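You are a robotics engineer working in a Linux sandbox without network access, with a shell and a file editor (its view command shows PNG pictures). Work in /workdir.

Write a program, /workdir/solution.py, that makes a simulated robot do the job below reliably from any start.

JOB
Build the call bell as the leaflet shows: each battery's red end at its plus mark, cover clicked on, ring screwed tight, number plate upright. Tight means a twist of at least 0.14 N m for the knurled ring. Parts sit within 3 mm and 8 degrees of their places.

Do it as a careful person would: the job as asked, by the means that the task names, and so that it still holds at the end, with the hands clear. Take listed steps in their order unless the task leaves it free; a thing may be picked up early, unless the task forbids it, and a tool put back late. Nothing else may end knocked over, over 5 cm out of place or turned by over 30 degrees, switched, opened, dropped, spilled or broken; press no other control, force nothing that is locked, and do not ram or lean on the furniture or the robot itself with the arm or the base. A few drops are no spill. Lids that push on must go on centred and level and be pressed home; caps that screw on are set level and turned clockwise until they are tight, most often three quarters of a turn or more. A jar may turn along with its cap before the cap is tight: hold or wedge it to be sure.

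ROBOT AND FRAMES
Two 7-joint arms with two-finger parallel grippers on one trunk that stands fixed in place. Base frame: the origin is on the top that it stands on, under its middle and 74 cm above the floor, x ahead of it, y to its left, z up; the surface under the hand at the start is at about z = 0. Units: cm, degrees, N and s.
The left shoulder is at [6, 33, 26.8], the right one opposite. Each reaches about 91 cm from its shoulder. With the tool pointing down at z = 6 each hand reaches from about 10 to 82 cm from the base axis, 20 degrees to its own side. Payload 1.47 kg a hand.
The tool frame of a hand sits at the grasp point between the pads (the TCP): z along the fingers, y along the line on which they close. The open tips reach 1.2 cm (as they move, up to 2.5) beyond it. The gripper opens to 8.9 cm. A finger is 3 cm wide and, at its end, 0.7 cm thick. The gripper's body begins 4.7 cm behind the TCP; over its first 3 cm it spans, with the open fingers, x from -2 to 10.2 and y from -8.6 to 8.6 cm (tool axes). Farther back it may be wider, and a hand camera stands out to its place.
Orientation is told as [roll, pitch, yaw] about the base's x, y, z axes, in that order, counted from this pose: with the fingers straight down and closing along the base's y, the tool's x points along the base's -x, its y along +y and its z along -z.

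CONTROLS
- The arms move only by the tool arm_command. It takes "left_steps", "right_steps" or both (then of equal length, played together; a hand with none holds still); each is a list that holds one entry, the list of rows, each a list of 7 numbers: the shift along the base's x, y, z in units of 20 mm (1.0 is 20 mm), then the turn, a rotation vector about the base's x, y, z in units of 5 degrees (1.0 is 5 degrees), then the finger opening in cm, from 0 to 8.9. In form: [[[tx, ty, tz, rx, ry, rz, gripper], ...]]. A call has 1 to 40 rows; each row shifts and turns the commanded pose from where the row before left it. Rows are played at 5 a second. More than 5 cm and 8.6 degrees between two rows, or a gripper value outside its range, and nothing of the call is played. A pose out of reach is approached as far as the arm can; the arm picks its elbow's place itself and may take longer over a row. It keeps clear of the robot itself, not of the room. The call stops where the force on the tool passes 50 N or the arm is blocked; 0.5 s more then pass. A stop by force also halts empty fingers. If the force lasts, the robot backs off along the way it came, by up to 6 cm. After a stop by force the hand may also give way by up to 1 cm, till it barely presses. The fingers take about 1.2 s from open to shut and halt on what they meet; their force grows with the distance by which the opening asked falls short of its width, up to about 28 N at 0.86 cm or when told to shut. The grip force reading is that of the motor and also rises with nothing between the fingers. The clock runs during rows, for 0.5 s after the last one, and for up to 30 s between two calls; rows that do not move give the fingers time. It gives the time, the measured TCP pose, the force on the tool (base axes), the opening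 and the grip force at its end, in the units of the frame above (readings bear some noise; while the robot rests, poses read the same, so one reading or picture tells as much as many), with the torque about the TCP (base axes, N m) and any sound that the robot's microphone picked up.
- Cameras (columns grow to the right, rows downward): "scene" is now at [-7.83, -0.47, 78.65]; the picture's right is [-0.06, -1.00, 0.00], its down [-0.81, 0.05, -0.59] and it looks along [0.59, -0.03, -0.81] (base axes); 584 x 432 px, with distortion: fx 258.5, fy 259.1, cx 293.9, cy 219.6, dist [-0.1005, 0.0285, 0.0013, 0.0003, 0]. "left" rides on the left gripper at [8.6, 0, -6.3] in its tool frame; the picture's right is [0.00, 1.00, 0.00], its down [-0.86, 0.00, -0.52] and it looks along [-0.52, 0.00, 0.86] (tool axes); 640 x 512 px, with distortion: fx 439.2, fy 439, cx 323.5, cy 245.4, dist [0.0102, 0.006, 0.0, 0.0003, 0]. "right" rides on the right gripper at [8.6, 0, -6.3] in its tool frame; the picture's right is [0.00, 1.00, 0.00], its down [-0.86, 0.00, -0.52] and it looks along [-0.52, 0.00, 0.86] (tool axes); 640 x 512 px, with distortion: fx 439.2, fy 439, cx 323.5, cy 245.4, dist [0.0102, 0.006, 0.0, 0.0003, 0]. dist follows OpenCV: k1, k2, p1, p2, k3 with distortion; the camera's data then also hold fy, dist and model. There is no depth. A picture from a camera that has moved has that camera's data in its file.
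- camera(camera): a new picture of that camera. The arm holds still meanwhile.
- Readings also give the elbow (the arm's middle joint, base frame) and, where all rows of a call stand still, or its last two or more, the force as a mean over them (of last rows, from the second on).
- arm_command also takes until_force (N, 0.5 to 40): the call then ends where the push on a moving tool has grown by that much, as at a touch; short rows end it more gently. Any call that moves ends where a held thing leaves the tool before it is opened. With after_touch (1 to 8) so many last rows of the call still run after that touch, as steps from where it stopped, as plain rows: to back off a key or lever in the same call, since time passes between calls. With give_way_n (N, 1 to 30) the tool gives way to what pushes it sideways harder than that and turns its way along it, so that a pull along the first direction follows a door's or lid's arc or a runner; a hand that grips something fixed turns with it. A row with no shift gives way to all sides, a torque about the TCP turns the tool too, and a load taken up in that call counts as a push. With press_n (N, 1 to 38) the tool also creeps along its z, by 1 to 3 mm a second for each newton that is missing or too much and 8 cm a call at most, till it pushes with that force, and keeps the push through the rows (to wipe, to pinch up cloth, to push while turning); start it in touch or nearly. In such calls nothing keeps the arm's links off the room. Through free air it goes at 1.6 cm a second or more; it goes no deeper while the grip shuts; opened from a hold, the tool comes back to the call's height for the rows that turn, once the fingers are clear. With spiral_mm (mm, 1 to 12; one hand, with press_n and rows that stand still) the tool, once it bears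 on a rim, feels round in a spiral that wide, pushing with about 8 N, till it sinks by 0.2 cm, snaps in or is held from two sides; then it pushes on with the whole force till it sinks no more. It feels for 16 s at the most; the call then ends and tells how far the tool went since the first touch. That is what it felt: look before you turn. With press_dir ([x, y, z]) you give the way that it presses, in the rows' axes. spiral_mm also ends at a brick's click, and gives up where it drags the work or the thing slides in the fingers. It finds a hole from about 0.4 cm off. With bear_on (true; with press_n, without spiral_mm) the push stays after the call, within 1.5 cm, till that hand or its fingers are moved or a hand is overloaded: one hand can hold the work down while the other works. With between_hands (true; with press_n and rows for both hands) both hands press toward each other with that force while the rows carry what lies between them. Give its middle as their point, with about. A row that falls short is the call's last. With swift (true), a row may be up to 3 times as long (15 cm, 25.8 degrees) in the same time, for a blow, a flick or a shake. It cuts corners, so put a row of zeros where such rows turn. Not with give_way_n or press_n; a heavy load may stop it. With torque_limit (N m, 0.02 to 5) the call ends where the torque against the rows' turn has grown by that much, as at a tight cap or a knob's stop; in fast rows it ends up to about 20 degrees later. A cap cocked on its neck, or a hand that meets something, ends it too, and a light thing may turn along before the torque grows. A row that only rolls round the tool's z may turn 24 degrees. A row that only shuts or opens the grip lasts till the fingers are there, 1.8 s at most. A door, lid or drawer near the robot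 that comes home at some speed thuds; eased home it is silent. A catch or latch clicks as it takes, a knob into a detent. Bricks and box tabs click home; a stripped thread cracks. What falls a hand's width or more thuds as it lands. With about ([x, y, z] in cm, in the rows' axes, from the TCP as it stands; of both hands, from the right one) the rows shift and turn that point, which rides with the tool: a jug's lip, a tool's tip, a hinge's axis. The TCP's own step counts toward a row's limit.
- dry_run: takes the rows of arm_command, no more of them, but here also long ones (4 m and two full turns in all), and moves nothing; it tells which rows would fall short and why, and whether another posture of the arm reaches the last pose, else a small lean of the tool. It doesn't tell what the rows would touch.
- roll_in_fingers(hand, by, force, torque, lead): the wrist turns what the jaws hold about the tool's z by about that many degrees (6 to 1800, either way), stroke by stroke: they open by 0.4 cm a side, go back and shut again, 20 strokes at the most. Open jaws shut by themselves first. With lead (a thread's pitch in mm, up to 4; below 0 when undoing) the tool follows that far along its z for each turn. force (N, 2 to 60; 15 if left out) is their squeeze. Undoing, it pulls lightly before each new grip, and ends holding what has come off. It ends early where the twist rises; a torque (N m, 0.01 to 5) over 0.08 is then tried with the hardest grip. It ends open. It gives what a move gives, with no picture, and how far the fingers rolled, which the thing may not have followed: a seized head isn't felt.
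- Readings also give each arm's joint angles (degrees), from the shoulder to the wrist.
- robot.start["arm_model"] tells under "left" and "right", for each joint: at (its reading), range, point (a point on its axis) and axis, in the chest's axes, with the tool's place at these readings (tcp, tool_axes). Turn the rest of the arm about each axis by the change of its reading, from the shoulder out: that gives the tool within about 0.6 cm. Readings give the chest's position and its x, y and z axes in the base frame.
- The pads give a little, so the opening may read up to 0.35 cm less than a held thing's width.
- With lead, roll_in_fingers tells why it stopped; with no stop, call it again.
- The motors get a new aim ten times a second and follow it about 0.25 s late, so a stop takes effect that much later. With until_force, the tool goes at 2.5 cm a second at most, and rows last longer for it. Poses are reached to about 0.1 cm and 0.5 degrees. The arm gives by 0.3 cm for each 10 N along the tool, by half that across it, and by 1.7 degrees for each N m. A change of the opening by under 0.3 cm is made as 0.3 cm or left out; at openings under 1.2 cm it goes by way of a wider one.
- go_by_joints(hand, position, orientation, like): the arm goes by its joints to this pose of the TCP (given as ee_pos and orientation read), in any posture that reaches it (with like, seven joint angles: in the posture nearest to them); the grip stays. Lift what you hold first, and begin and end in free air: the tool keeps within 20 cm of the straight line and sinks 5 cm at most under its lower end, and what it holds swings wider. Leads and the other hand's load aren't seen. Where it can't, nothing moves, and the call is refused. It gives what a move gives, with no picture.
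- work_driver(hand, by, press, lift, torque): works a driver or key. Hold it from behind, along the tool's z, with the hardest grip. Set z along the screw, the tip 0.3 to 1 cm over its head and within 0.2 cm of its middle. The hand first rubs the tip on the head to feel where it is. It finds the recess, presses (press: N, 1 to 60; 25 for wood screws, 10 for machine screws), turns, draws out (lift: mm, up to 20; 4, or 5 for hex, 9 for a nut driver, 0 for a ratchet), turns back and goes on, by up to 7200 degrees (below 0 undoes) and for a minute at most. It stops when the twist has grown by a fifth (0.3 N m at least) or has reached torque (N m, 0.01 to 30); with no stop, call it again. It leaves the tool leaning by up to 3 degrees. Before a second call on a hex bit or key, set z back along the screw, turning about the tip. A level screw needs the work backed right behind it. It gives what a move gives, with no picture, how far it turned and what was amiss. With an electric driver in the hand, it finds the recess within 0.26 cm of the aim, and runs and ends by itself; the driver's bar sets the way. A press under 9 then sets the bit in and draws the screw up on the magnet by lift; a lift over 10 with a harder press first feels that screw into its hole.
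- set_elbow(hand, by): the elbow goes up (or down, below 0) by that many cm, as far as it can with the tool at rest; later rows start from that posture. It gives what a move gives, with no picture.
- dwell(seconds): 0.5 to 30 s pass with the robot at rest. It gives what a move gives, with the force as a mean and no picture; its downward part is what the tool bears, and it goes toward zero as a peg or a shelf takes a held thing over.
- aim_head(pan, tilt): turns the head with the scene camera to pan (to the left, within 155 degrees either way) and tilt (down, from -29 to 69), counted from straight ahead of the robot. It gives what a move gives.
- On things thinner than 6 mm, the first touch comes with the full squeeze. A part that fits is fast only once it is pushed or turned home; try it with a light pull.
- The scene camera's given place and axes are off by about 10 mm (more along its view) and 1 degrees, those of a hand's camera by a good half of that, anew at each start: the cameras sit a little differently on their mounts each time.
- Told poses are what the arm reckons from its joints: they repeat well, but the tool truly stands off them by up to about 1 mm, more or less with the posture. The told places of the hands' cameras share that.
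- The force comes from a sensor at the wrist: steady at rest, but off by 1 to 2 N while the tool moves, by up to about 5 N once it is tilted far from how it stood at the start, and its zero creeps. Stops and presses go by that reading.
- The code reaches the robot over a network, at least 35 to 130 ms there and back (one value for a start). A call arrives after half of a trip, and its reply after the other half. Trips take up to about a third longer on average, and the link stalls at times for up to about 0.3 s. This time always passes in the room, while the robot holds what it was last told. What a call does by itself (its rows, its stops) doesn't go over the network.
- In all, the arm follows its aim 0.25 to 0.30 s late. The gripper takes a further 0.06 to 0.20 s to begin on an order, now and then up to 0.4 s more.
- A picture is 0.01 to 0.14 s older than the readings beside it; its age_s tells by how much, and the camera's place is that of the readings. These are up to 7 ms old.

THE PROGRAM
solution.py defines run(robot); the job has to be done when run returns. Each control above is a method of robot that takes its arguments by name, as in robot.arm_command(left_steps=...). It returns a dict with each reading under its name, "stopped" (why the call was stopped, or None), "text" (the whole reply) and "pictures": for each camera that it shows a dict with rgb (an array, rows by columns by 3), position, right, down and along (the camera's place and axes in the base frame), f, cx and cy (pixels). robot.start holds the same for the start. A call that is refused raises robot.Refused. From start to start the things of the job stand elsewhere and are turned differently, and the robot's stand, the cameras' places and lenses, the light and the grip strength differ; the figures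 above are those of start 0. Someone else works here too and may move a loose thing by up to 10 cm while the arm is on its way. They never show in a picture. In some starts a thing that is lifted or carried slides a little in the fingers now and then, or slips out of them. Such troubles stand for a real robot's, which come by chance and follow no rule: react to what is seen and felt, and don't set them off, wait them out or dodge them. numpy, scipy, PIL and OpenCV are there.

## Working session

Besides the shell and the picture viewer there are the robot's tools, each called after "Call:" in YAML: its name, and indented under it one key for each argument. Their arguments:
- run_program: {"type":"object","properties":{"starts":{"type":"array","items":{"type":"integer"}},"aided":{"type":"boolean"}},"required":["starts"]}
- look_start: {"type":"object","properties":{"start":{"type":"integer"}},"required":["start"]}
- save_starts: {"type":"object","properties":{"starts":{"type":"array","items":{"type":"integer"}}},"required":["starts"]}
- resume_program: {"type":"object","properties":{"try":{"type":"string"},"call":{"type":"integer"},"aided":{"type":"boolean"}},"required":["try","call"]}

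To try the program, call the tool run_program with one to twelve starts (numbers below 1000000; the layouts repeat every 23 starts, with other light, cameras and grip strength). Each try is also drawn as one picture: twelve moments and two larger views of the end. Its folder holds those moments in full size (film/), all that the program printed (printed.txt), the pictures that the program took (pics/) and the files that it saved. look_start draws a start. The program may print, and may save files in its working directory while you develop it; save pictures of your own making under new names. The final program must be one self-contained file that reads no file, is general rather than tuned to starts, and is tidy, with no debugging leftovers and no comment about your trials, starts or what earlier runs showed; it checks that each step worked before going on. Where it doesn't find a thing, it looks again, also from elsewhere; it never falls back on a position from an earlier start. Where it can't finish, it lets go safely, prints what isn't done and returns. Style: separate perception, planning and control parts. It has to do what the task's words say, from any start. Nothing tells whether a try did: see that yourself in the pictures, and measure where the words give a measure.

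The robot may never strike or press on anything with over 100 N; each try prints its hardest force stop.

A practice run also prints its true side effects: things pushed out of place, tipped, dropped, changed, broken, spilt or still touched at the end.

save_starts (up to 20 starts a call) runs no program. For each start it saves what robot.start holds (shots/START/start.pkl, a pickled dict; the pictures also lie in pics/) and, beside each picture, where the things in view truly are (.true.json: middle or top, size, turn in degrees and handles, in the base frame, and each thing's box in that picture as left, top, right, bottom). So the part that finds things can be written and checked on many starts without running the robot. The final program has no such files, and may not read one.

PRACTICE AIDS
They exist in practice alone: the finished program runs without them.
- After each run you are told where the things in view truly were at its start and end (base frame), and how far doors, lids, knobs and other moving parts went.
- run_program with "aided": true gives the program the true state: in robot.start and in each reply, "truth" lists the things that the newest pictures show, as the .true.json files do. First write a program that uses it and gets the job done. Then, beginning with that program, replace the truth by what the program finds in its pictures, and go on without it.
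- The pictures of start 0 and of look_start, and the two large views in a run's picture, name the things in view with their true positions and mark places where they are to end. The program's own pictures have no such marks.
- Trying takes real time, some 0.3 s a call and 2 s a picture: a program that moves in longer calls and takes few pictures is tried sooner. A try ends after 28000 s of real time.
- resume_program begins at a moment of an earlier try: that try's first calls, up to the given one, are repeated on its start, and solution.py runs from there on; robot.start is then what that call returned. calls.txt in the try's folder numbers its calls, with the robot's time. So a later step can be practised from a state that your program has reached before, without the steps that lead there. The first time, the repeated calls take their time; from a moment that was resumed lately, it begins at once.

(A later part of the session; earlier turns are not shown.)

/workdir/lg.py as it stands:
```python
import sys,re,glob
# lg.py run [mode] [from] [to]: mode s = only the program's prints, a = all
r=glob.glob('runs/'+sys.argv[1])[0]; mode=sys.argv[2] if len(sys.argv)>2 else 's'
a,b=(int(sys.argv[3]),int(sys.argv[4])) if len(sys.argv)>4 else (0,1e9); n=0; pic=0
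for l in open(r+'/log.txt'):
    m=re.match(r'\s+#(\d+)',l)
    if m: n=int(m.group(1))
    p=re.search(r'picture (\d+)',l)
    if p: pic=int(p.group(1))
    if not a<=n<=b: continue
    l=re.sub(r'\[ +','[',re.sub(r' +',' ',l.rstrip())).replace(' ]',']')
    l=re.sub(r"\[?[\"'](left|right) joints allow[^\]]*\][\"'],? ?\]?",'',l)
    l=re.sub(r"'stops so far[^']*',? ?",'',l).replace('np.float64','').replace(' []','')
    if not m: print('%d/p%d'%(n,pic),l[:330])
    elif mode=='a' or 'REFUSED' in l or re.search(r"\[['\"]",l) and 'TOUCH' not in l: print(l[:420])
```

View /workdir/v/a.png

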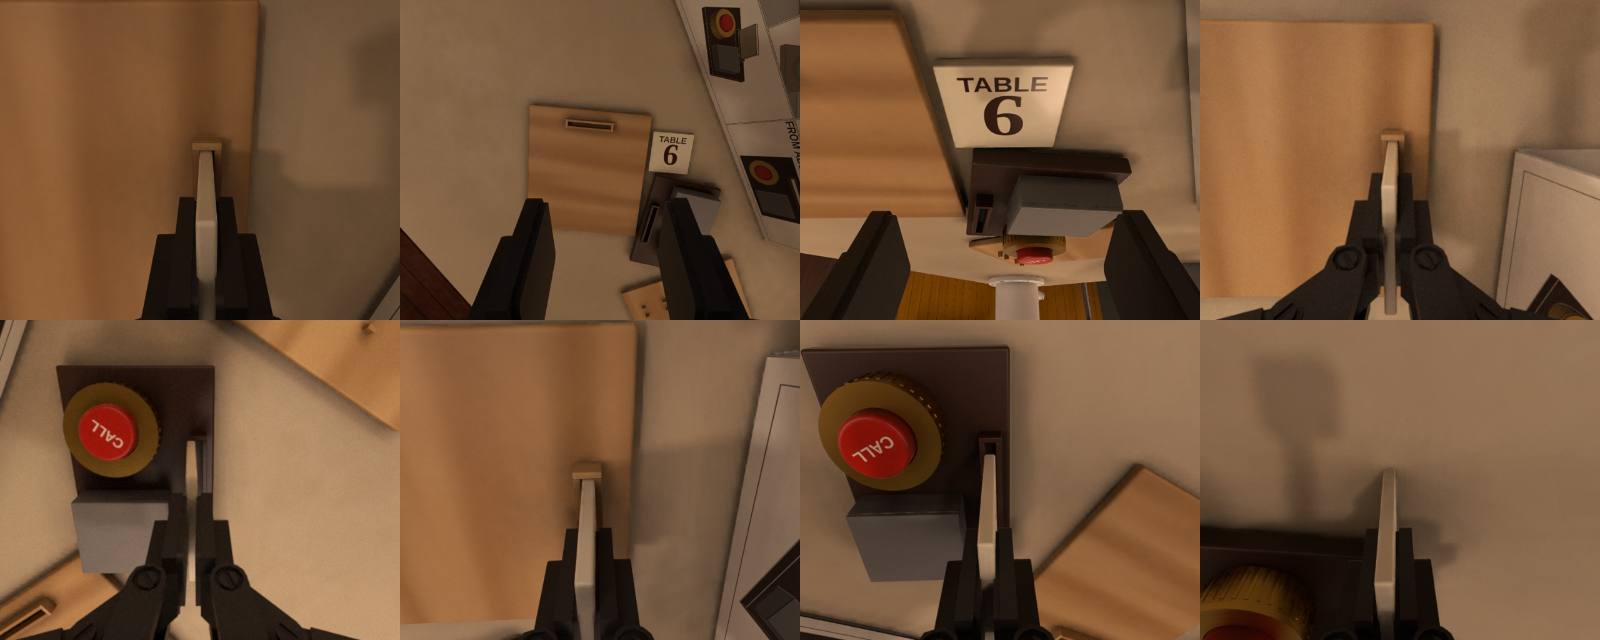

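```bash
cd /workdir && python lg.py 034_start150 a 85 91 | grep -v picture | cut -c1-200; echo; python lg.py 034_start154 a 155 161 | grep -v picture | cut -c1-260; echo;  python lg.py 034_start154 a 302 307 | grep -v picture | cut -c1-200; echo; python sc.py 034_start145 | grep " but " | cut -c1-300; python sc.py 034_start151 | grep " bat " | cut -c1-200 | sed -n 4,6p; python lg.py 034_start145 a 206 230 | grep -E "load|touch|spiral" | cut -c1-260
```

```text
 #85 t154 cpu0.1 ar r [32.93, 15.36, 6.81] [-0.4, 43.8, -55.3] F [0.3, 0.1, -0.4] Mz 0.06 w 1.36
85/p24  placing 3.3
 #86 t156 cpu1.1 go r [33.12, 15.59, 11.9] [0.0, 44.2, -55.1] F [0.6, 0.4, 0.2] Mz 0.1 w 1.36 q [38, 22, 11, 116, 57, 48, -119] dq 0
 #87 t157 cpu0.0 go r [32.93, 15.33, 16.79] [-0.5, 43.8, -55.4] F [0.5, -0.3, -0.4] Mz 0.05 w 1.36 q [37, 16, 11, 116, 54, 52, -113] dq 0
 #88 t159 cpu0.0 go r [37.15, 12.3, 12.88] [-8.9, 27.7, -75.7] F [0.2, 0.2, -0.3] Mz 0.04 w 1.36 q [42, 19, 5, 114, 38, 46, -86] dq 0
 #89 t160 cpu0.0 go r [41.91, 9.82, 10.52] [-5.7, 14.9, -91.4] F [-0.2, 0.5, -0.1] Mz 0.0 w 1.36 q [46, 21, 0, 113, 22, 41, -60] dq 1
 #90 t162 cpu0.0 go r [50.14, 8.19, 9.42] [12.0, 12.7, -119.0] F [0.0, 0.4, -0.2] Mz -0.03 w 0.0 q [50, 26, -6, 111, -11, 28, -5] dq 1 ['stopped (right hand): the held thing left the tool; the command
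90/p24 battery: the battery slipped out of the fingers
 #91 t164 cpu0.4 go r [47.73, 4.79, 11.95] [0.0, 15.1, -134.9] F [0.2, 0.1, -0.4] Mz -0.01 w 0.0 q [44, 17, -2, 120, 3, 28, -5] dq 2

 #155 t269 cpu0.0 go l [48.07, 15.12, 14.59] [-5.2, 6.1, 116.3] F [-0.3, 0.0, 0.2] Mz 0.01 w 6.39 q [34, -1, -11, 135, 0, 38, -40] dq 11
 #156 t270 cpu0.0 go l [52.62, 20.21, 16.35] [-4.1, 9.0, 139.4] F [0.2, 0.1, 0.0] Mz 0.01 w 6.39 q [30, 1, -15, 130, 0, 39, -25] dq 14
 #157 t271 cpu0.0 go l [56.39, 26.26, 18.05] [-2.0, 11.4, 162.7] F [0.6, -0.3, 0.2] Mz 0.01 w 6.39 q [9, 3, -1, 125, 0, 40, -9] dq 1
 #158 t272 cpu0.0 go l [59.28, 33.05, 19.91] [1.5, 12.9, -174.1] F [-0.2, 0.0, -0.2] Mz 0.01 w 6.39 q [5, 5, -6, 120, 1, 42, 5] dq 5
 #159 t274 cpu0.0 go l [58.38, 25.96, 16.97] [1.1, 9.8, 178.5] F [0.4, 0.3, 0.3] Mz -0.01 w 6.39 q [9, 8, -2, 120, 0, 42, 6] dq 1
 #160 t274 cpu0.0 go l [58.29, 25.74, 16.87] [1.4, 9.7, 178.6] F [0.0, -1.4, -0.2] Mz 0.03 w 2.69 q [9, 8, -1, 120, 1, 42, 6] dq 6 ['heard: thud', 'stopped (left hand): the held thing left the tool; the commanded pose is now the measured one']
160/p35 cover: the cover slipped out of the fingers
 #161 t276 cpu0.3 go l [58.87, 25.65, 12.64] [0.3, -0.1, -179.9] F [-0.1, 0.4, 0.4] Mz 0.0 w 0.0 q [9, 19, -2, 110, 1, 51, 7] dq 1

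 #302 t515 cpu0.0 ar l [63.76, 13.05, 6.62] [0.0, -0.4, 125.1] F [-0.3, 0.0, 0.4] Mz 0.0 w 7.04 {'until_force': 12}
 #303 t518 cpu0.0 ar l [63.8, 13.01, 3.95] [-0.2, 0.2, 125.1] F [-0.3, 0.1, 0.7] Mz 0.01 w 7.04 {'until_force': 5}
 #304 t519 cpu0.0 ar l [63.8, 13.01, 3.97] [-0.3, 0.2, 125.1] F [-0.3, -0.1, 1.2] Mz 0.0 w 5.57
305/p69  imprint ring 470 348
 #306 t521 cpu0.1 ar l [63.77, 13.04, 6.71] [0.1, 0.1, 125.1] F [0.1, -0.3, 0.4] Mz 0.0 w 4.28 ['stopped in row 4 (left hand): the held thing left the tool; the commanded pose is now the measured one'
306/p69 ring: the ring slipped out of the fingers
 #307 t522 cpu0.3 go l [63.91, 12.74, 12.71] [-0.1, 0.3, 119.9] F [0.6, -0.4, 0.4] Mz -0.02 w 0.0 q [19, 33, 0, 88, 0, 58, -41] dq 0

191/p47 but (79.0 14.2 1.7) y160 t0 s76/52 plan 2.4 chk0.99 held l24 w3.04 i388 pl0.4 touch0.93 touchcpu0.0>0.44 [it did not go into its seat] pl0.1 touch0.84 touchcpu0.0>0.40 [it did not go into its seat]
242/p55 but (64.3 29.8 0.7) y90 t0 s77/77 plan 0.2 chk0.70 held l-0 w3.17 i352 pl0.1 touch0.00
270/p61 but (48.9 13.4 3.7) y116 t0 s74/75
62/p19 bat (28.6 13.3 1.7) y-35 t0 s73/79 plan 9.9 chk0.91 [the fingers did not close on it]
74/p22 bat (28.9 14.7 2.5) y142 t86 s0/0 again[33.3,10.1,1.7],0.81
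78/p24 bat (33.4 10.1 1.7) y-35 t0 s78/78 plan 6.3 chk0.89 held l17 w1.36 i296 pl2.1 touch0.52 touchcpu0.0>-0.03
208/p51  load button steady 0.75 [0.95] change [0. 0. 0.] [0. 0. 0.]
214/p51  first touch 0.93
 #215 t345 cpu0.0 ar l [48.22, 13.64, 6.73] [0.3, 24.6, 153.9] F [-0.2, -1.3, 6.5] Mz 0.04 w 3.04 {'press_n': 6, 'press_dir': [0.0, 0.0, -1.0], 'spiral_mm': 2.5} ['the left tool went since the first touch: [-0.57, 0.15, -0.51]']
216/p51  after spiral 0.44
219/p52  load button steady 0.29 [0.55 0.21 0.38 0.35 0.39] change [0. 0. 0.] [0. 0. 0.]
222/p53  load button steady 0.33 [0.55 0.42 0.33 0.33 0.35] change [0. 0. 0.] [0. 0. 0.]
226/p53  first touch 0.84
 #227 t374 cpu0.0 ar l [48.28, 13.77, 6.69] [1.3, 23.9, 150.2] F [2.1, -2.0, 4.0] Mz 0.04 w 3.04 {'press_n': 6, 'press_dir': [0.0, 0.0, -1.0], 'spiral_mm': 2.5} ['the left tool went since the first touch: [-0.41, 0.2, -0.47]']
228/p53  after spiral 0.40
```

```bash
cd /workdir && wc -l src/* && cat src/g_job.py
```

```text
   243 src/a_geometry.py
   366 src/b_models.py
   157 src/c1_views.py
   195 src/c2_search.py
   280 src/c3_scene.py
   424 src/d_planning.py
   208 src/e_control.py
   239 src/f_scout.py
   262 src/g_job.py
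  2374 total
# ======================================================================================
# The job: building the bell
# ======================================================================================

STEPS = ("battery", "battery", "cover", "module", "button", "ring", "plate")
ON_SEAT = {"battery": (0.4, 1.1, 16), "cover": (0.3, 1.0, 8), "module": (0.22, 0.2, 6), "button": (0.27, 0.2, 15),
           "ring": (0.25, 0.3, 5), "plate": (0.3, 0.4, 5)}
TIGHT_RING = shift(*COLLAR, 1.5)
TIGHT_TWIST, TWIST_LIMIT = 0.17, 0.24  # N m


class Builder:
    """Fits the parts one after the other, and checks each."""

    def __init__(self, robot):
        self.link, self.world = Link(robot), World()
        self.planner = Planner(self.world, [Arm(self.link, "left"), Arm(self.link, "right")])
        self.mover = Mover(self.planner)
        self.scout = Scout(self.link, self.mover)
        self.foot = self.scout.foot
        self.seats, self.todo, self.restaged = {}, list(STEPS), set()

    def build(self):
        self.seats = seats(self.scout.survey())
        while self.todo:
            part = self.world.first(self.todo[0])
            if part is None:
                raise Trouble(f"no {self.todo[0]} was found")
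            self.scout.mount(part, self.fit(part))
            self.todo.pop(0)

    def fit(self, part):
        """Brings a part to its seat and makes it fast there, over again where that fails; returns the seat."""
        failures = 0
        for _ in range(24):
            arm = self.mover.active
            try:
                if arm.load is None:
                    self.scout.locate(part, self.seats[part.kind])
                    seat = self.seat_under(part)
                    if seat is not None and not self.jammed(part, failures):
                        return self.fasten(part, seat)
                    arm, failures, self.link.heard = self.pick(part), 0, ""
                if failures >= (1 if arm.slid else 2) or not self.put(arm):
                    self.set_aside(arm)
                failures = 0
            except Lost:
                raise
            except Trouble as trouble:
                print(f"{part.kind}: {trouble}")
                failures += 1
        raise Trouble(f"the {part.kind} could not be fitted")

    def goals(self, part):
        """The poses in which a part may go in; the plate, printed on both faces, keeps its front unless it fell."""
        goals = [goal for seat in self.seats[part.kind] for goal in alike(part, self.foot.frame @ seat)]
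        return goals[:1] if part.kind == "plate" and part.upright else goals

    def seat_under(self, part):
        """The seat in which the part sits, or on which it only needs to be pressed home; else None."""
        for seat in self.seats[part.kind]:
            side, height, angle = misfit(part, self.foot.frame @ seat)
            print("   misfit %.2f %.2f %.1f" % (side, height, angle))  # DEV
            if all(np.array([side, height, angle]) < ON_SEAT[part.kind]) and height > -0.6:
                return seat
        return None

    @staticmethod
    def jammed(part, failures):
        """Whether to take a battery out of its bay again: if it is cocked, or if pressing has failed."""
        return part.kind == "battery" and (failures + (angle_between(part.up, UP) > 10)) % 2 == 1

    def regrip_cost(self, part):
        """What it counts to put a part down for a better grip, of which there is little hope a second time."""
        return 20 if part in self.restaged or part.kind == "plate" else 6

    def pick(self, part):
        """Takes a part with the arm and the grip that suit it best; returns the arm."""
        places = self.planner.free_places(part, self.foot)
        plans = self.planner.transfers(self.mover.by_turns(), part, self.goals(part), places, self.regrip_cost(part))
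        print("plans", [(p.arm.hand, round(p.cost, 1), p.grip.cost) for p in plans[:4]])  # DEV
        for _, arm, grip, joints in plans[:6]:
            try:
                self.scout.prepare(arm)
                arm.open(grip.wide)
                self.mover.travel(arm, [joints])
                break
            except NoWay:
                continue
        else:
            raise Trouble("there is no way to get hold of it")
        self.scout.check_part(arm, part)
        grasp = part.frame @ grip.grasp
        above = pose(PICK_LIFT * part.up) @ grasp
        try:
            arm.settle(above)
            if arm.feel(grasp, 1.5, 5) > 0.25:
                raise Trouble("the fingers met something on the way down")
            arm.open(0.0)
            if not arm.holds(grip.width):
                raise Trouble("the fingers did not close on it")
        except Trouble:
            arm.shunned.append(joints)
            arm.open(grip.wide)
            arm.line(above, 6)
            raise
        offset = apply(inverse(arm.tool), grasp[:3, 3]) * (1, 0, 1)
        arm.load, arm.grip, arm.hold = part, grip, pose(offset) @ grip.hold
        self.scout.note_load(arm)
        arm.line(above, 5)
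        return arm

    def put(self, arm):
        """Brings the load to its seat; tells whether its grip would do for that."""
        part = arm.load
        cost, goal, joints = self.planner.placing(arm, part, arm.grip, self.goals(part), arm.hold)
        print("   placing %.1f" % cost)  # DEV
        if arm.grip.by_ends or cost > self.regrip_cost(part) + 1:
            return False
        seat, entry = inverse(self.foot.frame) @ goal, HANDLING[part.kind].entry
        self.mover.travel(arm, [joints])
        for height in (entry + 0.5, entry + 0.3):
            self.scout.check_foot(arm, self.scout.check_load(arm))
            goal = self.foot.frame @ seat @ inverse(arm.hold)
            arm.settle(pose(goal[:3, 3] * (1, 1, 0) + UP * max(arm.tool[2, 3], goal[2, 3] + height), goal[:3, :3]))
            arm.settle(shift(z=height) @ goal)
        self.insert(arm, goal)
        self.let_go(arm)
        return True

    def insert(self, arm, goal):
        """Lowers the load into its seat, feeling for the way in where it catches."""
        handling = HANDLING[arm.load.kind]
        height = touch = arm.feel(shift(z=-1.0) @ goal) - 1.0
        print("   first touch %.2f" % height)  # DEV
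        if height > 0.2:
            height = arm.wiggle_in(handling.push) - goal[2, 3]
            print("   after spiral %.2f" % height)  # DEV
        sunk_in = arm.load.kind == "plate" and 0.8 < touch - height < 1.2 and height < 0.8
        if not (sunk_in or -0.45 < height < handling.enough):
            arm.line(shift(z=handling.entry + 2.5) @ goal, 5)
            raise Trouble("it did not go into its seat")

    def let_go(self, arm):
        part = arm.unload()
        arm.open(arm.grip.loose)
        arm.rise(part.heights.max() - apply(arm.tool, fingertip_points(arm.grip.loose))[:, 2].min() + 2.0)

    def set_aside(self, arm):
        """Puts the load down on a free place; an upright plate, which would fall, only settles in the fingers."""
        part, places = arm.load, self.planner.free_places(arm.load, self.foot)
        for hold in (arm.hold, arm.hold, arm.hold, arm.grip.hold):
            cost, goal, joints = self.planner.shelving(arm, part, arm.grip, places, hold)
            with suppress(NoWay):
                self.mover.travel(arm, [joints] if cost < np.inf else [])
                break
        else:
            raise Trouble("there is no free place for it")
        self.restaged.add(part)
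        goal = goal @ inverse(hold)
        if arm.feel(shift(z=1.5) @ goal, 2.5) < 0.2:
            arm.feel(shift(z=-1.5) @ goal, 0.8)
        if part.kind != "plate" or not part.upright:
            return self.let_go(arm)
        arm.unload()
        arm.open(1.25)
        arm.feel(goal, 2.5)
        arm.open(0.0)
        arm.load, arm.hold = part, inverse(arm.tool) @ standing(*part.frame[:2, 3], 0, yaw_of(part.frame))
        self.scout.note_load(arm, 0.8)
        arm.rise(3.0)

    def set_down(self, arm):
        """Puts the load down on whatever is right below it."""
        arm.feel(shift(z=-arm.load.heights.min() - 0.6) @ arm.tool, 2.0)
        self.let_go(arm)

    def fasten(self, part, seat):
        """Does what a part needs once it is on its seat; returns the seat in which it ends."""
        if part.kind == "ring":
            self.tighten(part)
            return TIGHT_RING
        if part.kind in ("battery", "cover"):
            self.press_home(part, seat)
        self.seats[part.kind] = [other for other in self.seats[part.kind] if other is not seat]
        return seat

    def press_home(self, part, seat):
        """Presses on the middle of a part with the shut fingertips, and checks that it is down."""
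        arm = self.mover.active
        top = apply(self.foot.frame @ seat, part.shape.top * UP)
        presses = self.planner.presses(arm, top, [part])
        arm.open(0.0)
        tool = presses[self.mover.travel(arm, [joints for _, joints in presses])][0]
        arm.settle(shift(z=1.5) @ tool)
        arm.feel(shift(z=-0.3) @ tool)
        arm.press(30)
        if part.kind == "cover" and "snap" not in self.link.heard:
            arm.press(40)
        print("   pressed %.2f" % (arm.tool[2, 3] - tool[2, 3]), self.link.heard)  # DEV
        arm.line(shift(z=3) @ tool, 4)
        arm.open(5.0)
        self.scout.locate(part, [])
        side, height, angle = misfit(part, self.foot.frame @ seat)
        print("   misfit %.2f %.2f %.1f" % (side, height, angle))  # DEV
        if side > 0.25 or height > 0.2 or angle > 6:
            raise Trouble("it is not home yet")

    def tighten(self, ring):
        """Screws the ring down, stroke by stroke, till it stands a firm twist or has twice stopped the hand."""
        grip = Grip(ring)
        opening, turned, at_limit = grip.width + 0.75, 0, False
        for _ in range(14):
            ring.frame = self.foot.frame @ shift(*COLLAR, max(1.9 - 0.4 * turned / 800, 1.7))
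            plans = [(*self.planner.stroke(arm, ring, grip, opening), arm) for arm in self.mover.by_turns()]
            angle, tool, joints, arm = max(plans, key=lambda plan: plan[0] + 120 * (plan[3] is self.mover.active))
            if angle < 45:
                raise Trouble("no hand has room to turn it")
            self.scout.prepare(arm)
            arm.open(opening)
            grasp = inverse(self.foot.frame) @ tool
            self.mover.travel(arm, [joints])
            self.scout.check_foot(arm, self.scout.snap(arm))
            tool = self.foot.frame @ grasp
            arm.settle(shift(z=2.0) @ tool)
            try:
                if arm.feel(tool, 1.5, 5) > 0.3:
                    raise Trouble("the fingers met something on the way down")
                arm.open(0.0)
                if not arm.holds(grip.width):
                    raise Trouble("the fingers did not close on it")
                twist = arm.screw(angle, TWIST_LIMIT)
            finally:
                arm.open(opening)
                arm.rise(4.0)
            turned += angle
            print("   stroke", angle, turned, "twist %.2f" % (twist or 0))  # DEV
            if twist is not None:
                if twist > TIGHT_TWIST or at_limit:
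                    return
                at_limit = True
        raise Trouble("it does not get tight")

    def finish(self):
        """Lets go of what is still held and takes the hands clear."""
        arm = self.mover.active
        for step in (self.set_aside, self.set_down):
            with suppress(Trouble):
                if arm.load is not None:
                    step(arm)
        with suppress(Trouble):
            self.mover.park()


def run(robot):
    builder = Builder(robot)
    try:
        builder.build()
        print("The call bell is built.")
    except Exception as trouble:
        print(f"Not done: {', '.join(builder.todo)} ({trouble})")
    builder.finish()
```

```bash
cd /workdir && cat src/d_planning.py
```

```text
# ======================================================================================
# Planning: grips and seats
# ======================================================================================

DOWN = turn(x=180)
PICK_LIFT, PICK_BACK = 2.8, 3.2
LEANS = {0: 0, 12: 0.7, -12: 1.2, 24: 1.6, -24: 2.6, 35: 2.8, 46: 4.0, 55: 5.5}
CORNER_LEANS = {25: 0, 34: 0.8, 17: 1, 44: 2, -25: 1.5, -17: 2, 0: 4}
STEEP_LEANS = {-34: 4, 55: 5.5, 64: 7}
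FORWARD_LEANS, BACKWARD_LEANS = {46: 0, 55: 0, 59: 0, 64: 0.5}, {-27: 1, -34: 1}
TIPPING_SLIDES = np.array([0, 0.45, 0.8, 1.4])
LOW_TIPS = 0.1


def holds(headings, leans, slides=(0.0,), skews=(0,), rises=(0.0,), extra=0.0):
    """Ways to take hold: the hand's heading, lean, slide along the part, skew and rise, and how awkward that is."""
    return [(heading, lean, slide, skew, rise, leans[lean] + 2 * abs(slide) + abs(skew) / 5 + 2 * rise + extra)
            for heading, lean, slide, skew, rise in product(headings, leans, slides, skews, rises)]


class Handling:
    """How a kind of part is held and put in.

    tips is the height of the fingertips above its bottom, entry the height above its seat at which it may
    first touch, enough the one at which it may be let go, push the most force with which the fingers put it in.
    The odd ways to take hold are for when none of the others will do. A fallen part is righted by tipping
    degrees at a time.
    """

    def __init__(self, tips, entry, enough, push, ways, odd_ways=(), tipping=90):
        self.tips, self.entry, self.enough, self.push = tips, entry, enough, push
        self.ways, self.odd_ways, self.tipping = ways, odd_ways, tipping


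ALL_ROUND = range(0, 360, 15)
ROUND_WAYS = holds(ALL_ROUND, LEANS), holds(ALL_ROUND, LEANS | STEEP_LEANS, (-0.7,))
BATTERY_WAYS = (
    holds((0, 180), CORNER_LEANS, (0, -0.5, 0.5, -1.1, 1.1, -1.7, 1.7))
    + holds((90, 270), LEANS, extra=2.0)
    + holds((90, 270), {0: 0}, (-1, 1), extra=2.0)
    + holds((0, 180), {34: 1, 44: 2, -25: 2}, (0, -1.1, 1.1), (-22, 22)),
    holds((0, 180), CORNER_LEANS | STEEP_LEANS, (0, -1.1, 1.1, -1.7, 1.7), (0, -12, 12, -24, 24))
    + holds((90, 270), LEANS | STEEP_LEANS, (0, -0.4, 0.4), extra=2.0)
    + holds((90, 270), {0: 0}, (-1.3, 1.3), extra=2.0)
    + holds((90, 270), {55: 5.5, 59: 6}, (-0.25, -0.5), (0, -8, 8, -15, 15), extra=2.0))
HANDLING = {
    "battery": Handling(0.14, 1.0, 0.75, 18, *BATTERY_WAYS),
    "cover": Handling(0.6, 1.7, 0.9, 18, holds((0, 90, 180, 270), LEANS, (0, -1, 1)),
                      holds((0, 90, 180, 270), LEANS | STEEP_LEANS, (0, -1.8, 1.8), (0, -12, 12))),
    "module": Handling(0.8, 0.6, 0.35, 12, *ROUND_WAYS),
    "button": Handling(0.45, 0.4, 0.3, 6, *ROUND_WAYS, tipping=72),
    "ring": Handling(0.75, 2.6, 0.35, 9, *ROUND_WAYS),
    "plate": Handling(2.2, 1.0, 0.35, 16, holds((0, 180), LEANS), tipping=0),
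}


def ways_to_hold(part):
    """The usual and the odd ways to take hold of a part; in the usual ones for a fallen part, the hand can tip it."""
    if part.upright:
        return HANDLING[part.kind].ways, HANDLING[part.kind].odd_ways
    height = np.ptp(part.heights)
    rises = (0, 0.6) if height > 1.2 else (0,)
    if part.lie[2, 2] > -0.9:
        ahead, left, back, right = footward(part.lie) + np.arange(0, 360, 90)[:, None]
        odd = holds([*ahead, *back], LEANS, rises=rises) + holds([*left, *right], LEANS, rises=[max(height - 1.7, 0)])
    else:
        ahead = back = ALL_ROUND[::1 if part.shape.axis else 6]
        odd = holds(ahead, LEANS, rises=rises)
    forward = holds(ahead, FORWARD_LEANS, -TIPPING_SLIDES, rises=rises)
    return forward + holds(back, BACKWARD_LEANS, TIPPING_SLIDES, rises=rises), odd


def footward(frame):
    """The heading from the top to the bottom of a part that lies on its side."""
    return round(yaw_of(frame @ turn(y=90)))


def hand_pose(position, heading, pitch=0.0):
    """Fingers down with the camera towards heading; pitch leans the fingers to the camera's side."""
    return standing(*position, heading) @ turn(y=-pitch) @ DOWN


def fingertip_pose(pitch, opening, past):
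    """The tool pose whose lowest fingertip corners are at height zero, so far past the z axis."""
    side = 1 if pitch >= 0 else -1
    return hand_pose((-side * past, 0, 0), 0, pitch) @ shift(side * PAD_HALF, 0, -tip_depth(opening))


class Grip:
    """A way to hold a part: grasp is the tool's pose in the part's frame, hold the part's in the tool's afterwards.

    They differ by the skew, which the fingers take out as they close. The fingers come down wide and let go loose.
    A battery that is held by its ends does not go into its bay. The lies are those in which the part can be
    put aside, the more upright one first.
    """

    def __init__(self, part, heading=0, pitch=0, slide=0.0, skew=0, rise=0.0, cost=0.0):
        handling, lie = HANDLING[part.kind], turn(z=-heading) @ part.lie
        tips = rise + (handling.tips if part.upright else LOW_TIPS)
        solids = [apply(lie, solid.corners()) for solid in part.shape.solids]
        between_pads = np.concatenate([corners for corners in solids if corners[:, 2].max() > tips])
        self.width = round(np.ptp(between_pads[:, 1]) + 0.06, 1)
        tipped = turn(y=np.sign(pitch) * handling.tipping) @ lie
        self.lies = [part.shape.resting(tipped)] * int(tipped[2, 2] > lie[2, 2] + 0.5) + [part.lie]
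        self.wide = self.width + (0.9 if part.kind == "battery" else 1.4) + abs(skew) / 20
        self.loose = max(round(np.ptp(np.concatenate(solids)[:, 1]) + 0.6, 2), 1.9)
        self.by_ends = part.kind == "battery" and heading % 180 == 90
        past = min(PAD_HALF * np.cos(np.radians(pitch)), 0.22 / np.tan(np.radians(max(abs(pitch), 1))))
        spot, hand = inverse(lie) @ shift(slide, 0, tips), fingertip_pose(pitch, self.width, past)
        self.grasp, self.hold, self.cost = spot @ turn(z=skew) @ hand, inverse(spot @ hand), cost


def alike(part, frame):
    """All the poses in which a part looks as it does in the given one."""
    yaws = range(0, 360, 15) if part.shape.axis == 2 else (0,) if part.kind == "battery" else (0, 180)
    return [frame @ turn(z=yaw) for yaw in yaws]


def seats(plus_ways):
    """Where the parts belong on the foot; the ring's seat is the start of its thread."""
    return {"battery": [standing(bay, HOLDER[1], 1.7, 90 * way) for bay, way in zip(BAYS, plus_ways)],
            "cover": [shift(*HOLDER, FLOOR)], "module": [shift(*COLLAR, FLOOR)], "button": [shift(*COLLAR, 3.0)],
            "ring": [shift(*COLLAR, 1.9)], "plate": [shift(*SLOT, FLOOR)]}


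def misfit(part, frame):
    """How far a part is from a pose: sideways, in height, and in degrees."""
    offset = part.middle - part.at(frame).middle
    axis = part.shape.axis
    if axis is not None:
        angle = angle_between(part.frame[:3, axis], frame[:3, axis])
    else:
        angle = min(np.linalg.norm(difference(part.frame, each)[1]) for each in alike(part, frame))
    return np.linalg.norm(offset[:2]), offset[2], angle


# ======================================================================================
# Planning: postures and ways
# ======================================================================================

Pick = namedtuple("Pick", "cost arm grip joints")
REST = np.array([-60.0, -8, 0, 97, 0, 90, 0])
SWAY = np.array([1, 1, 1, 1, 0.6, 0.6, 0.3])
BERTH = 6.5


def by_cost(picks):
    return sorted((pick for pick in picks if pick.cost < np.inf), key=lambda pick: pick.cost)


def effort(joints, start):
    """About how many seconds the way from start to each posture takes, with a charge on odd postures."""
    return np.abs(joints - start).max(-1) / 55 + np.abs(joints[..., 2]) / 40 + np.abs(joints[..., 4]) / 70


class Planner:
    """Finds postures and ways that keep clear of all that is known."""

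    def __init__(self, world, arms):
        self.world, self.arms = world, arms

    def gaps(self, points, skip):
        """The distance from each point to the table or the nearest thing on it."""
        return np.minimum(self.low_gaps(points, skip), self.leaflet_gaps(points))

    def leaflet_gaps(self, points):
        """The distance from each point to the leaflet, which gets a margin higher up."""
        leaflet = self.world.first("leaflet")
        return leaflet.distance(points) - ramp(points[..., 2], 3, 6) if leaflet else np.full(points.shape[:-1], 12.0)

    def low_gaps(self, points, skip):
        """The distance from each point to the table or the nearest thing on it but for the leaflet."""
        gaps = points[..., 2].copy()
        for thing in self.world.besides(*skip, self.world.first("leaflet")):
            near = np.linalg.norm(points - thing.middle, axis=-1) - thing.shape.reach - 1 < np.minimum(gaps, 12)
            gaps[near] = np.minimum(gaps[near], thing.distance(points[near]))
        if self.world.cloth is not None:
            low = gaps > points[..., 2] - 20
            gaps[low] = np.minimum(gaps[low], self.world.cloth.query(points[low], distance_upper_bound=12)[0])
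        return gaps

    def robot_gaps(self, arm, points):
        """The distance from each point to the mast or the arm's own column."""
        return np.min([solid.distance(points) for solid in MAST + arm.chain.column], axis=0)

    def berth_gaps(self, arm, points):
        """How far each point lies outside the wide berth that the robot keeps around the other arm at its rest."""
        other = next(each for each in self.arms if each is not arm)
        centres, radii = other.chain.all_spheres(tuple(other.rest))
        return (cdist(points.reshape(-1, 3), centres) - radii - BERTH).min(1).reshape(points.shape[:-1])

    def rooms(self, arm, joints, points, skip):
        """The room left in each posture around the arm and these points, which ride with its tool.

        It is told three times: towards the low things, towards the leaflet and towards the robot itself.
        """
        hand = apply(arm.chain.forward(joints)[0], points)
        centres, radii = arm.chain.spheres(joints)
        upper_arm = np.linalg.norm(hand[:, ::4, None] - centres[:, None, :2], axis=-1) - radii[:2]
        own = np.min([self.robot_gaps(arm, hand).min(1) - 1.0, upper_arm.min((1, 2)),
                      (self.robot_gaps(arm, centres[:, 3:]) - radii[3:]).min(1) + 1.0,
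                      self.berth_gaps(arm, hand[:, ::4]).min(1),
                      (self.berth_gaps(arm, centres) - radii).min(1)], axis=0)
        if arm.refused:
            own = np.minimum(own, 0.1 * (cdist(joints * SWAY, np.array(arm.refused) * SWAY).min(1) - 8))
        everything, radii = np.concatenate([hand, centres], 1), np.r_[np.zeros(len(points)), radii]
        low = np.minimum((self.low_gaps(everything, skip) - radii).min(1), hand[..., 2].min(1) - self.world.unseen)
        return np.c_[low, (self.leaflet_gaps(everything) - radii).min(1), 6 * own]

    def travel_rooms(self, arm, joints):
        """The rooms left in each posture around the arm as it is, with its load."""
        points = list(gripper_points(round(arm.opening, 1)))
        if arm.load is not None:
            points.append(apply(arm.hold, arm.load.shape.skin[::2]))
        return self.rooms(arm, joints, np.concatenate(points), [arm.load])

    def detours(self, arm, ends):
        """Postures by which a way may lead: drawn back from either end, and high ones with either end's wrist."""
        postures = []
        for joints in ends:
            tool = arm.chain.forward(joints)[0][0]
            ways = (UP, -tool[:3, 2], unit(UP + unit((45, 0, 0) - tool[:3, 3] * (1, 1, 0))))
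            tools = [pose(length * way) @ tool for way in ways for length in (3, 6, 10, 17, 27)]
            found, reached = arm.chain.solve(np.array(tools), joints)
            postures += list(found[reached & (np.abs(found[:, 6] - joints[6]) < 90)])
            for first, second, fourth in grid((ends[0][0], ends[1][0], 0), (-25, 5), (85, 120)):
                postures.append([first, second, joints[2] / 2, fourth, *joints[4:]])
        return postures

    def route(self, arm, goal):
        """Postures that lead to the goal, by a roomy way if there is one; else by a narrow one, or None."""
        if any(np.linalg.norm((goal - joints) * SWAY) < 8 for joints in arm.refused):
            return None
        roomy = self.shortest_way(arm, goal, 3.5 if arm.load is None else 2.5, 0.2)
        return roomy or self.shortest_way(arm, goal, 1.0, 0.05)

    def shortest_way(self, arm, goal, margin, widening):
        """The stops of the shortest way, a low one for a load, that keeps the margin but for its ends; or None."""
        ends = np.array([arm.joints, goal])
        end_places, end_rooms = arm.chain.forward(ends)[0][:, :3, 3], self.travel_rooms(arm, ends)

        def clear(postures):
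            away = np.linalg.norm(arm.chain.forward(postures)[0][:, None, :3, 3] - end_places, axis=2)
            needed = np.minimum(margin, (end_rooms - 0.3 + widening * away[..., None]).min(1))
            return (self.travel_rooms(arm, postures) >= needed).all(1)

        @lru_cache(None)
        def open_leg(a, b):
            path = np.linspace(stops[a], stops[b], int(np.abs(stops[b] - stops[a]).max() / 3) + 3)
            return clear(path[::4]).all() and clear(path).all()

        stops = ends
        if open_leg(0, 1):
            return self.in_short_legs(arm, ends)
        detours = np.array(self.detours(arm, ends) + arm.trail[-12:])
        stops = np.r_[ends, detours[clear(detours)]]
        lengths = cdist(stops * SWAY, stops * SWAY) + 20
        if arm.load is not None:
            lengths += 0.5 * np.maximum(0, arm.chain.forward(stops)[0][:, 2, 3] - end_places[:, 2].min()) ** 2
        for _ in range(400):
            before, path = dijkstra(lengths, indices=0, return_predecessors=True)[1], [1]
            if before[1] < 0:
                break
            while path[0]:
                path.insert(0, int(before[path[0]]))
            blocked = next((leg for leg in zip(path, path[1:]) if not open_leg(*leg)), None)
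            if blocked is None:
                return self.in_short_legs(arm, stops[path])
            lengths[blocked] = lengths[blocked[::-1]] = np.inf
        return None

    def in_short_legs(self, arm, stops):
        """The stops after the first, with more between them wherever the tool would swing wide or carry a load fast."""
        result = []
        for a, b in zip(stops, stops[1:]):
            places = arm.chain.forward(np.linspace(a, b, 9))[0][:, :3, 3]
            swing = np.linalg.norm(places - np.linspace(places[0], places[-1], 9), axis=1).max()
            sink = places[[0, -1], 2].min() - places[:, 2].min()
            fast = arm.load is not None and np.linalg.norm(places[-1] - places[0]) > 9
            result += self.in_short_legs(arm, [a, (a + b) / 2, b]) if swing > 15 or sink > 3.5 or fast else [b]
        return result

    def viewpoints(self, arm, target, distances, earlier=(), tilts=(0, 16, 31, 44)):
        """Postures from which the hand camera sees the target, best first; near ones and new sights are preferred."""
        aim = unit(np.array([0, -0.08 if arm.load is None else -0.3, 1.0]))
        tools = []
        for heading, tilt, distance in grid(np.arange(0, 360, 15), tilts, distances):
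            tool = hand_pose((0, 0, 0), heading, 31 - tilt)
            camera = tool @ CAMERA_MOUNT
            tools.append(pose(target - distance * camera[:3, :3] @ aim - camera[:3, 3]) @ tool)
        joints, reached = arm.chain.postures(np.array(tools))
        joints, cameras = joints[reached], np.array(tools)[reached] @ CAMERA_MOUNT
        if not len(joints):
            return []
        sights = target - cameras[:, :3, 3]
        lengths = np.linalg.norm(sights, axis=1)
        cost = effort(joints, arm.joints) + 0.4 * lengths
        for eye in earlier:
            cost += 0.2 * np.maximum(0, 42 - angle_between(sights, target - eye))
        rays = cameras[:, None, :3, 3] + np.linspace(0, 1 - 5 / lengths, 14).T[..., None] * sights[:, None]
        cost += 20 * (self.gaps(rays, [arm.load]).min(1) < 1.0)
        clear = self.travel_rooms(arm, joints).min(1) > 2.5
        return list(joints[clear][np.argsort(cost[clear])])

    def approaches(self, arm, tools, lift, openings, skip, back=0.0, slack=0.0):
        """For each tool pose, the posture that stands off it by lift and back, and its cost.

        The cost is high within the leaflet's margin, and infinite where more room is lacking than slack.
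        """
        tools = np.array(tools)
        low, reached = arm.chain.postures(tools)
        high, also = arm.chain.solve(pose(lift) @ tools @ shift(z=-back), low)
        usable = reached & also & (np.abs(high - low).max(1) < 60)
        costs = np.full(len(tools), np.inf)
        if usable.any():
            tools, low = tools[usable], low[usable]
            fingers, body = gripper_points(max(openings))
            fingers = np.concatenate([fingers] + [fingertip_points(opening) for opening in openings])
            fingers = apply(tools, fingers)
            near = np.minimum(self.gaps(fingers, skip).min(1), self.robot_gaps(arm, fingers[:, ::7]).min(1) - 0.6)
            rooms = np.minimum(self.rooms(arm, low, body, skip), self.rooms(arm, high[usable], body, skip))
            far, firm = rooms.min(1), rooms[:, [0, 2]].min(1)
            cost = 0.25 * effort(high[usable], arm.joints) + 4 * np.abs(tools[:, 2, 1]) + 1.5 * (np.abs(low[:, 4]) > 90)
            cost += 2.4 * ramp(low[:, 3], 65, 29) + 2 * ramp(low[:, 3], 166, 170) + ramp(np.abs(low[:, 6]), 150, 165)
            cost += 5 * np.maximum(0, 0.4 - near) + 0.6 * np.maximum(0, 3 - far) + 6 * np.maximum(0, 0.5 - far)
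            cost += sum(3.0 * (np.linalg.norm((high[usable] - joints) * SWAY, axis=1) < 6) for joints in arm.shunned)
            costs[usable] = np.where(np.min([near - 0.03, firm - 0.5, far + 1.0], axis=0) > -slack, cost, np.inf)
        return high, costs

    def placing(self, arm, part, grip, goals, hold=None, charges=0.0):
        """The cheapest of the goals for a part in that grip: its cost, the goal and the posture above it.

        A part that is already in the hand, sitting as hold tells, may be let go a little above the goal.
        """
        hold, slack = (grip.hold, 0.0) if hold is None else (hold, 0.2)
        tools, lift = shift(z=slack) @ np.array(goals) @ inverse(hold), (HANDLING[part.kind].entry + 2.5) * UP
        postures, costs = self.approaches(arm, tools, lift, (grip.width, grip.loose), [part], slack=slack)
        costs += charges
        best = int(np.argmin(costs))
        return costs[best], goals[best], postures[best]

    def shelving(self, arm, part, grip, places, hold=None):
        """Like placing, to put a part aside on one of the places; a fallen part that cannot be tipped is turned."""
        for lie in grip.lies if places else ():
            untipped = lie is grip.lies[-1] and lie[2, 2] < 1
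            goals = [place @ lie for place in places
                     if not untipped or np.linalg.norm(difference(place @ lie, part.frame)[1]) > 60]
            charges = 8 * untipped + (np.minimum(self.righting(part, goals), 8) if abs(lie[2, 2]) < 0.5 else 0)
            cost, goal, joints = self.placing(arm, part, grip, goals, hold, charges)
            if cost < np.inf:
                return cost, goal, joints
        return np.inf, None, None

    def righting(self, part, frames):
        """For each pose of a part on its side, the cost of reaching for it with the lean that stands it up."""
        hand = fingertip_pose(59, 7.0, 1.0)
        tools = [standing(*part.at(frame).middle[:2], 0.5, footward(frame)) @ hand for frame in frames]
        costs = [self.approaches(arm, tools, PICK_LIFT * UP, (7.0,), [part], PICK_BACK)[1] for arm in self.arms]
        return np.min(costs, axis=0)

    def pickings(self, arm, part, ways):
        """Those of the ways in which the arm can take a part, best first."""
        grips, picks = [Grip(part, *way) for way in ways], []
        for openings in {(grip.width, grip.wide) for grip in grips}:
            group = [grip for grip in grips if (grip.width, grip.wide) == openings]
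            tools = [part.frame @ grip.grasp for grip in group]
            postures, costs = self.approaches(arm, tools, PICK_LIFT * part.up, openings, [part], PICK_BACK)
            picks += [Pick(cost + grip.cost, arm, grip, joints) for cost, grip, joints in zip(costs, group, postures)]
        return by_cost(picks)

    def transfers(self, arms, part, goals, places, charge):
        """The picks after which a part can go to one of the goals or, at a charge, aside to one of the places.

        The best come first, and the first of the arms is preferred.
        """
        plans = []
        for ways in ways_to_hold(part):
            for pick in by_cost(pick._replace(cost=pick.cost + 2.0 * (arm is not arms[0]))
                                for arm in arms for pick in self.pickings(arm, part, ways))[:60]:
                if len(plans) > 3 and pick.cost + 0.5 > plans[3].cost:
                    break
                cost = np.inf if pick.grip.by_ends else self.placing(pick.arm, part, pick.grip, goals)[0]
                if cost > charge:
                    cost = min(cost, charge + self.shelving(pick.arm, part, pick.grip, places)[0])
                plans = by_cost(plans + [pick._replace(cost=pick.cost + cost)])
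            if plans and plans[0].cost < 12:
                break
        return plans

    def free_places(self, part, foot):
        """Poses in which a part can lie on the bare table with room around it, at some places that lie well apart."""
        spots = grid(np.arange(14, 76, 2), np.arange(-30, 31, 2), [0])
        gaps = np.min([thing.distance(spots + height * UP) - height / 5
                       for thing in self.world.besides(part) for height in (1, 8, 16, 24)], axis=0)
        if self.world.cloth is not None:
            gaps = np.minimum(gaps, self.world.cloth.query(spots)[0])
        gaps = np.min([gaps] + [self.robot_gaps(arm, spots + 10 * UP) - 8 for arm in self.arms], axis=0)
        ranks = np.linalg.norm(spots - foot.middle, axis=1) + 4 * np.maximum(0, 8 - gaps)
        chosen = []
        for k in np.argsort(ranks):
            if gaps[k] > part.shape.reach + 1 and all(np.linalg.norm(spots[k] - spot) > 6.5 for spot in chosen):
                chosen.append(spots[k])
        return [standing(*spot, yaw_of(foot.frame) + yaw) for spot in chosen[:7] for yaw in range(0, 360, 45)]

    def presses(self, arm, point, skip):
        """Tool poses that put the shut fingertips on a point, each with the posture above it, best first."""
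        options = [(heading, pitch) for heading in range(0, 360, 15) for pitch in (0, 15, 30)]
        tools = [standing(*point, heading) @ fingertip_pose(pitch, 0.0, 0.0 if pitch else PAD_HALF)
                 for heading, pitch in options]
        postures, costs = self.approaches(arm, shift(z=0.3) @ np.array(tools), 3 * UP, (0.0,), skip)
        costs += np.array(options)[:, 1] / 5
        return [(tools[k], postures[k]) for k in np.argsort(costs) if costs[k] < np.inf]

    def stroke(self, arm, ring, grip, opening):
        """The longest clockwise turn that the arm can give the ring: its angle, first tool pose, posture above."""
        tools = [ring.frame @ turn(z=-heading) @ inverse(grip.hold) for heading in range(0, 360, 15)]
        postures, costs = self.approaches(arm, tools, 4 * UP, (grip.width, opening), [ring])
        usable = costs < np.inf
        smooth = (np.abs(np.roll(postures, -1, 0) - postures).max(1) < 40) & usable & np.roll(usable, -1)
        lengths = [int(np.argmin(np.r_[np.roll(smooth, -k)[:14], False])) for k in range(24)]
        first = max(range(24), key=lambda k: lengths[k] - 0.1 * min(np.roll(costs, -k)[:lengths[k] + 1].max(), 9))
        return 15 * lengths[first], tools[first], postures[first]
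```

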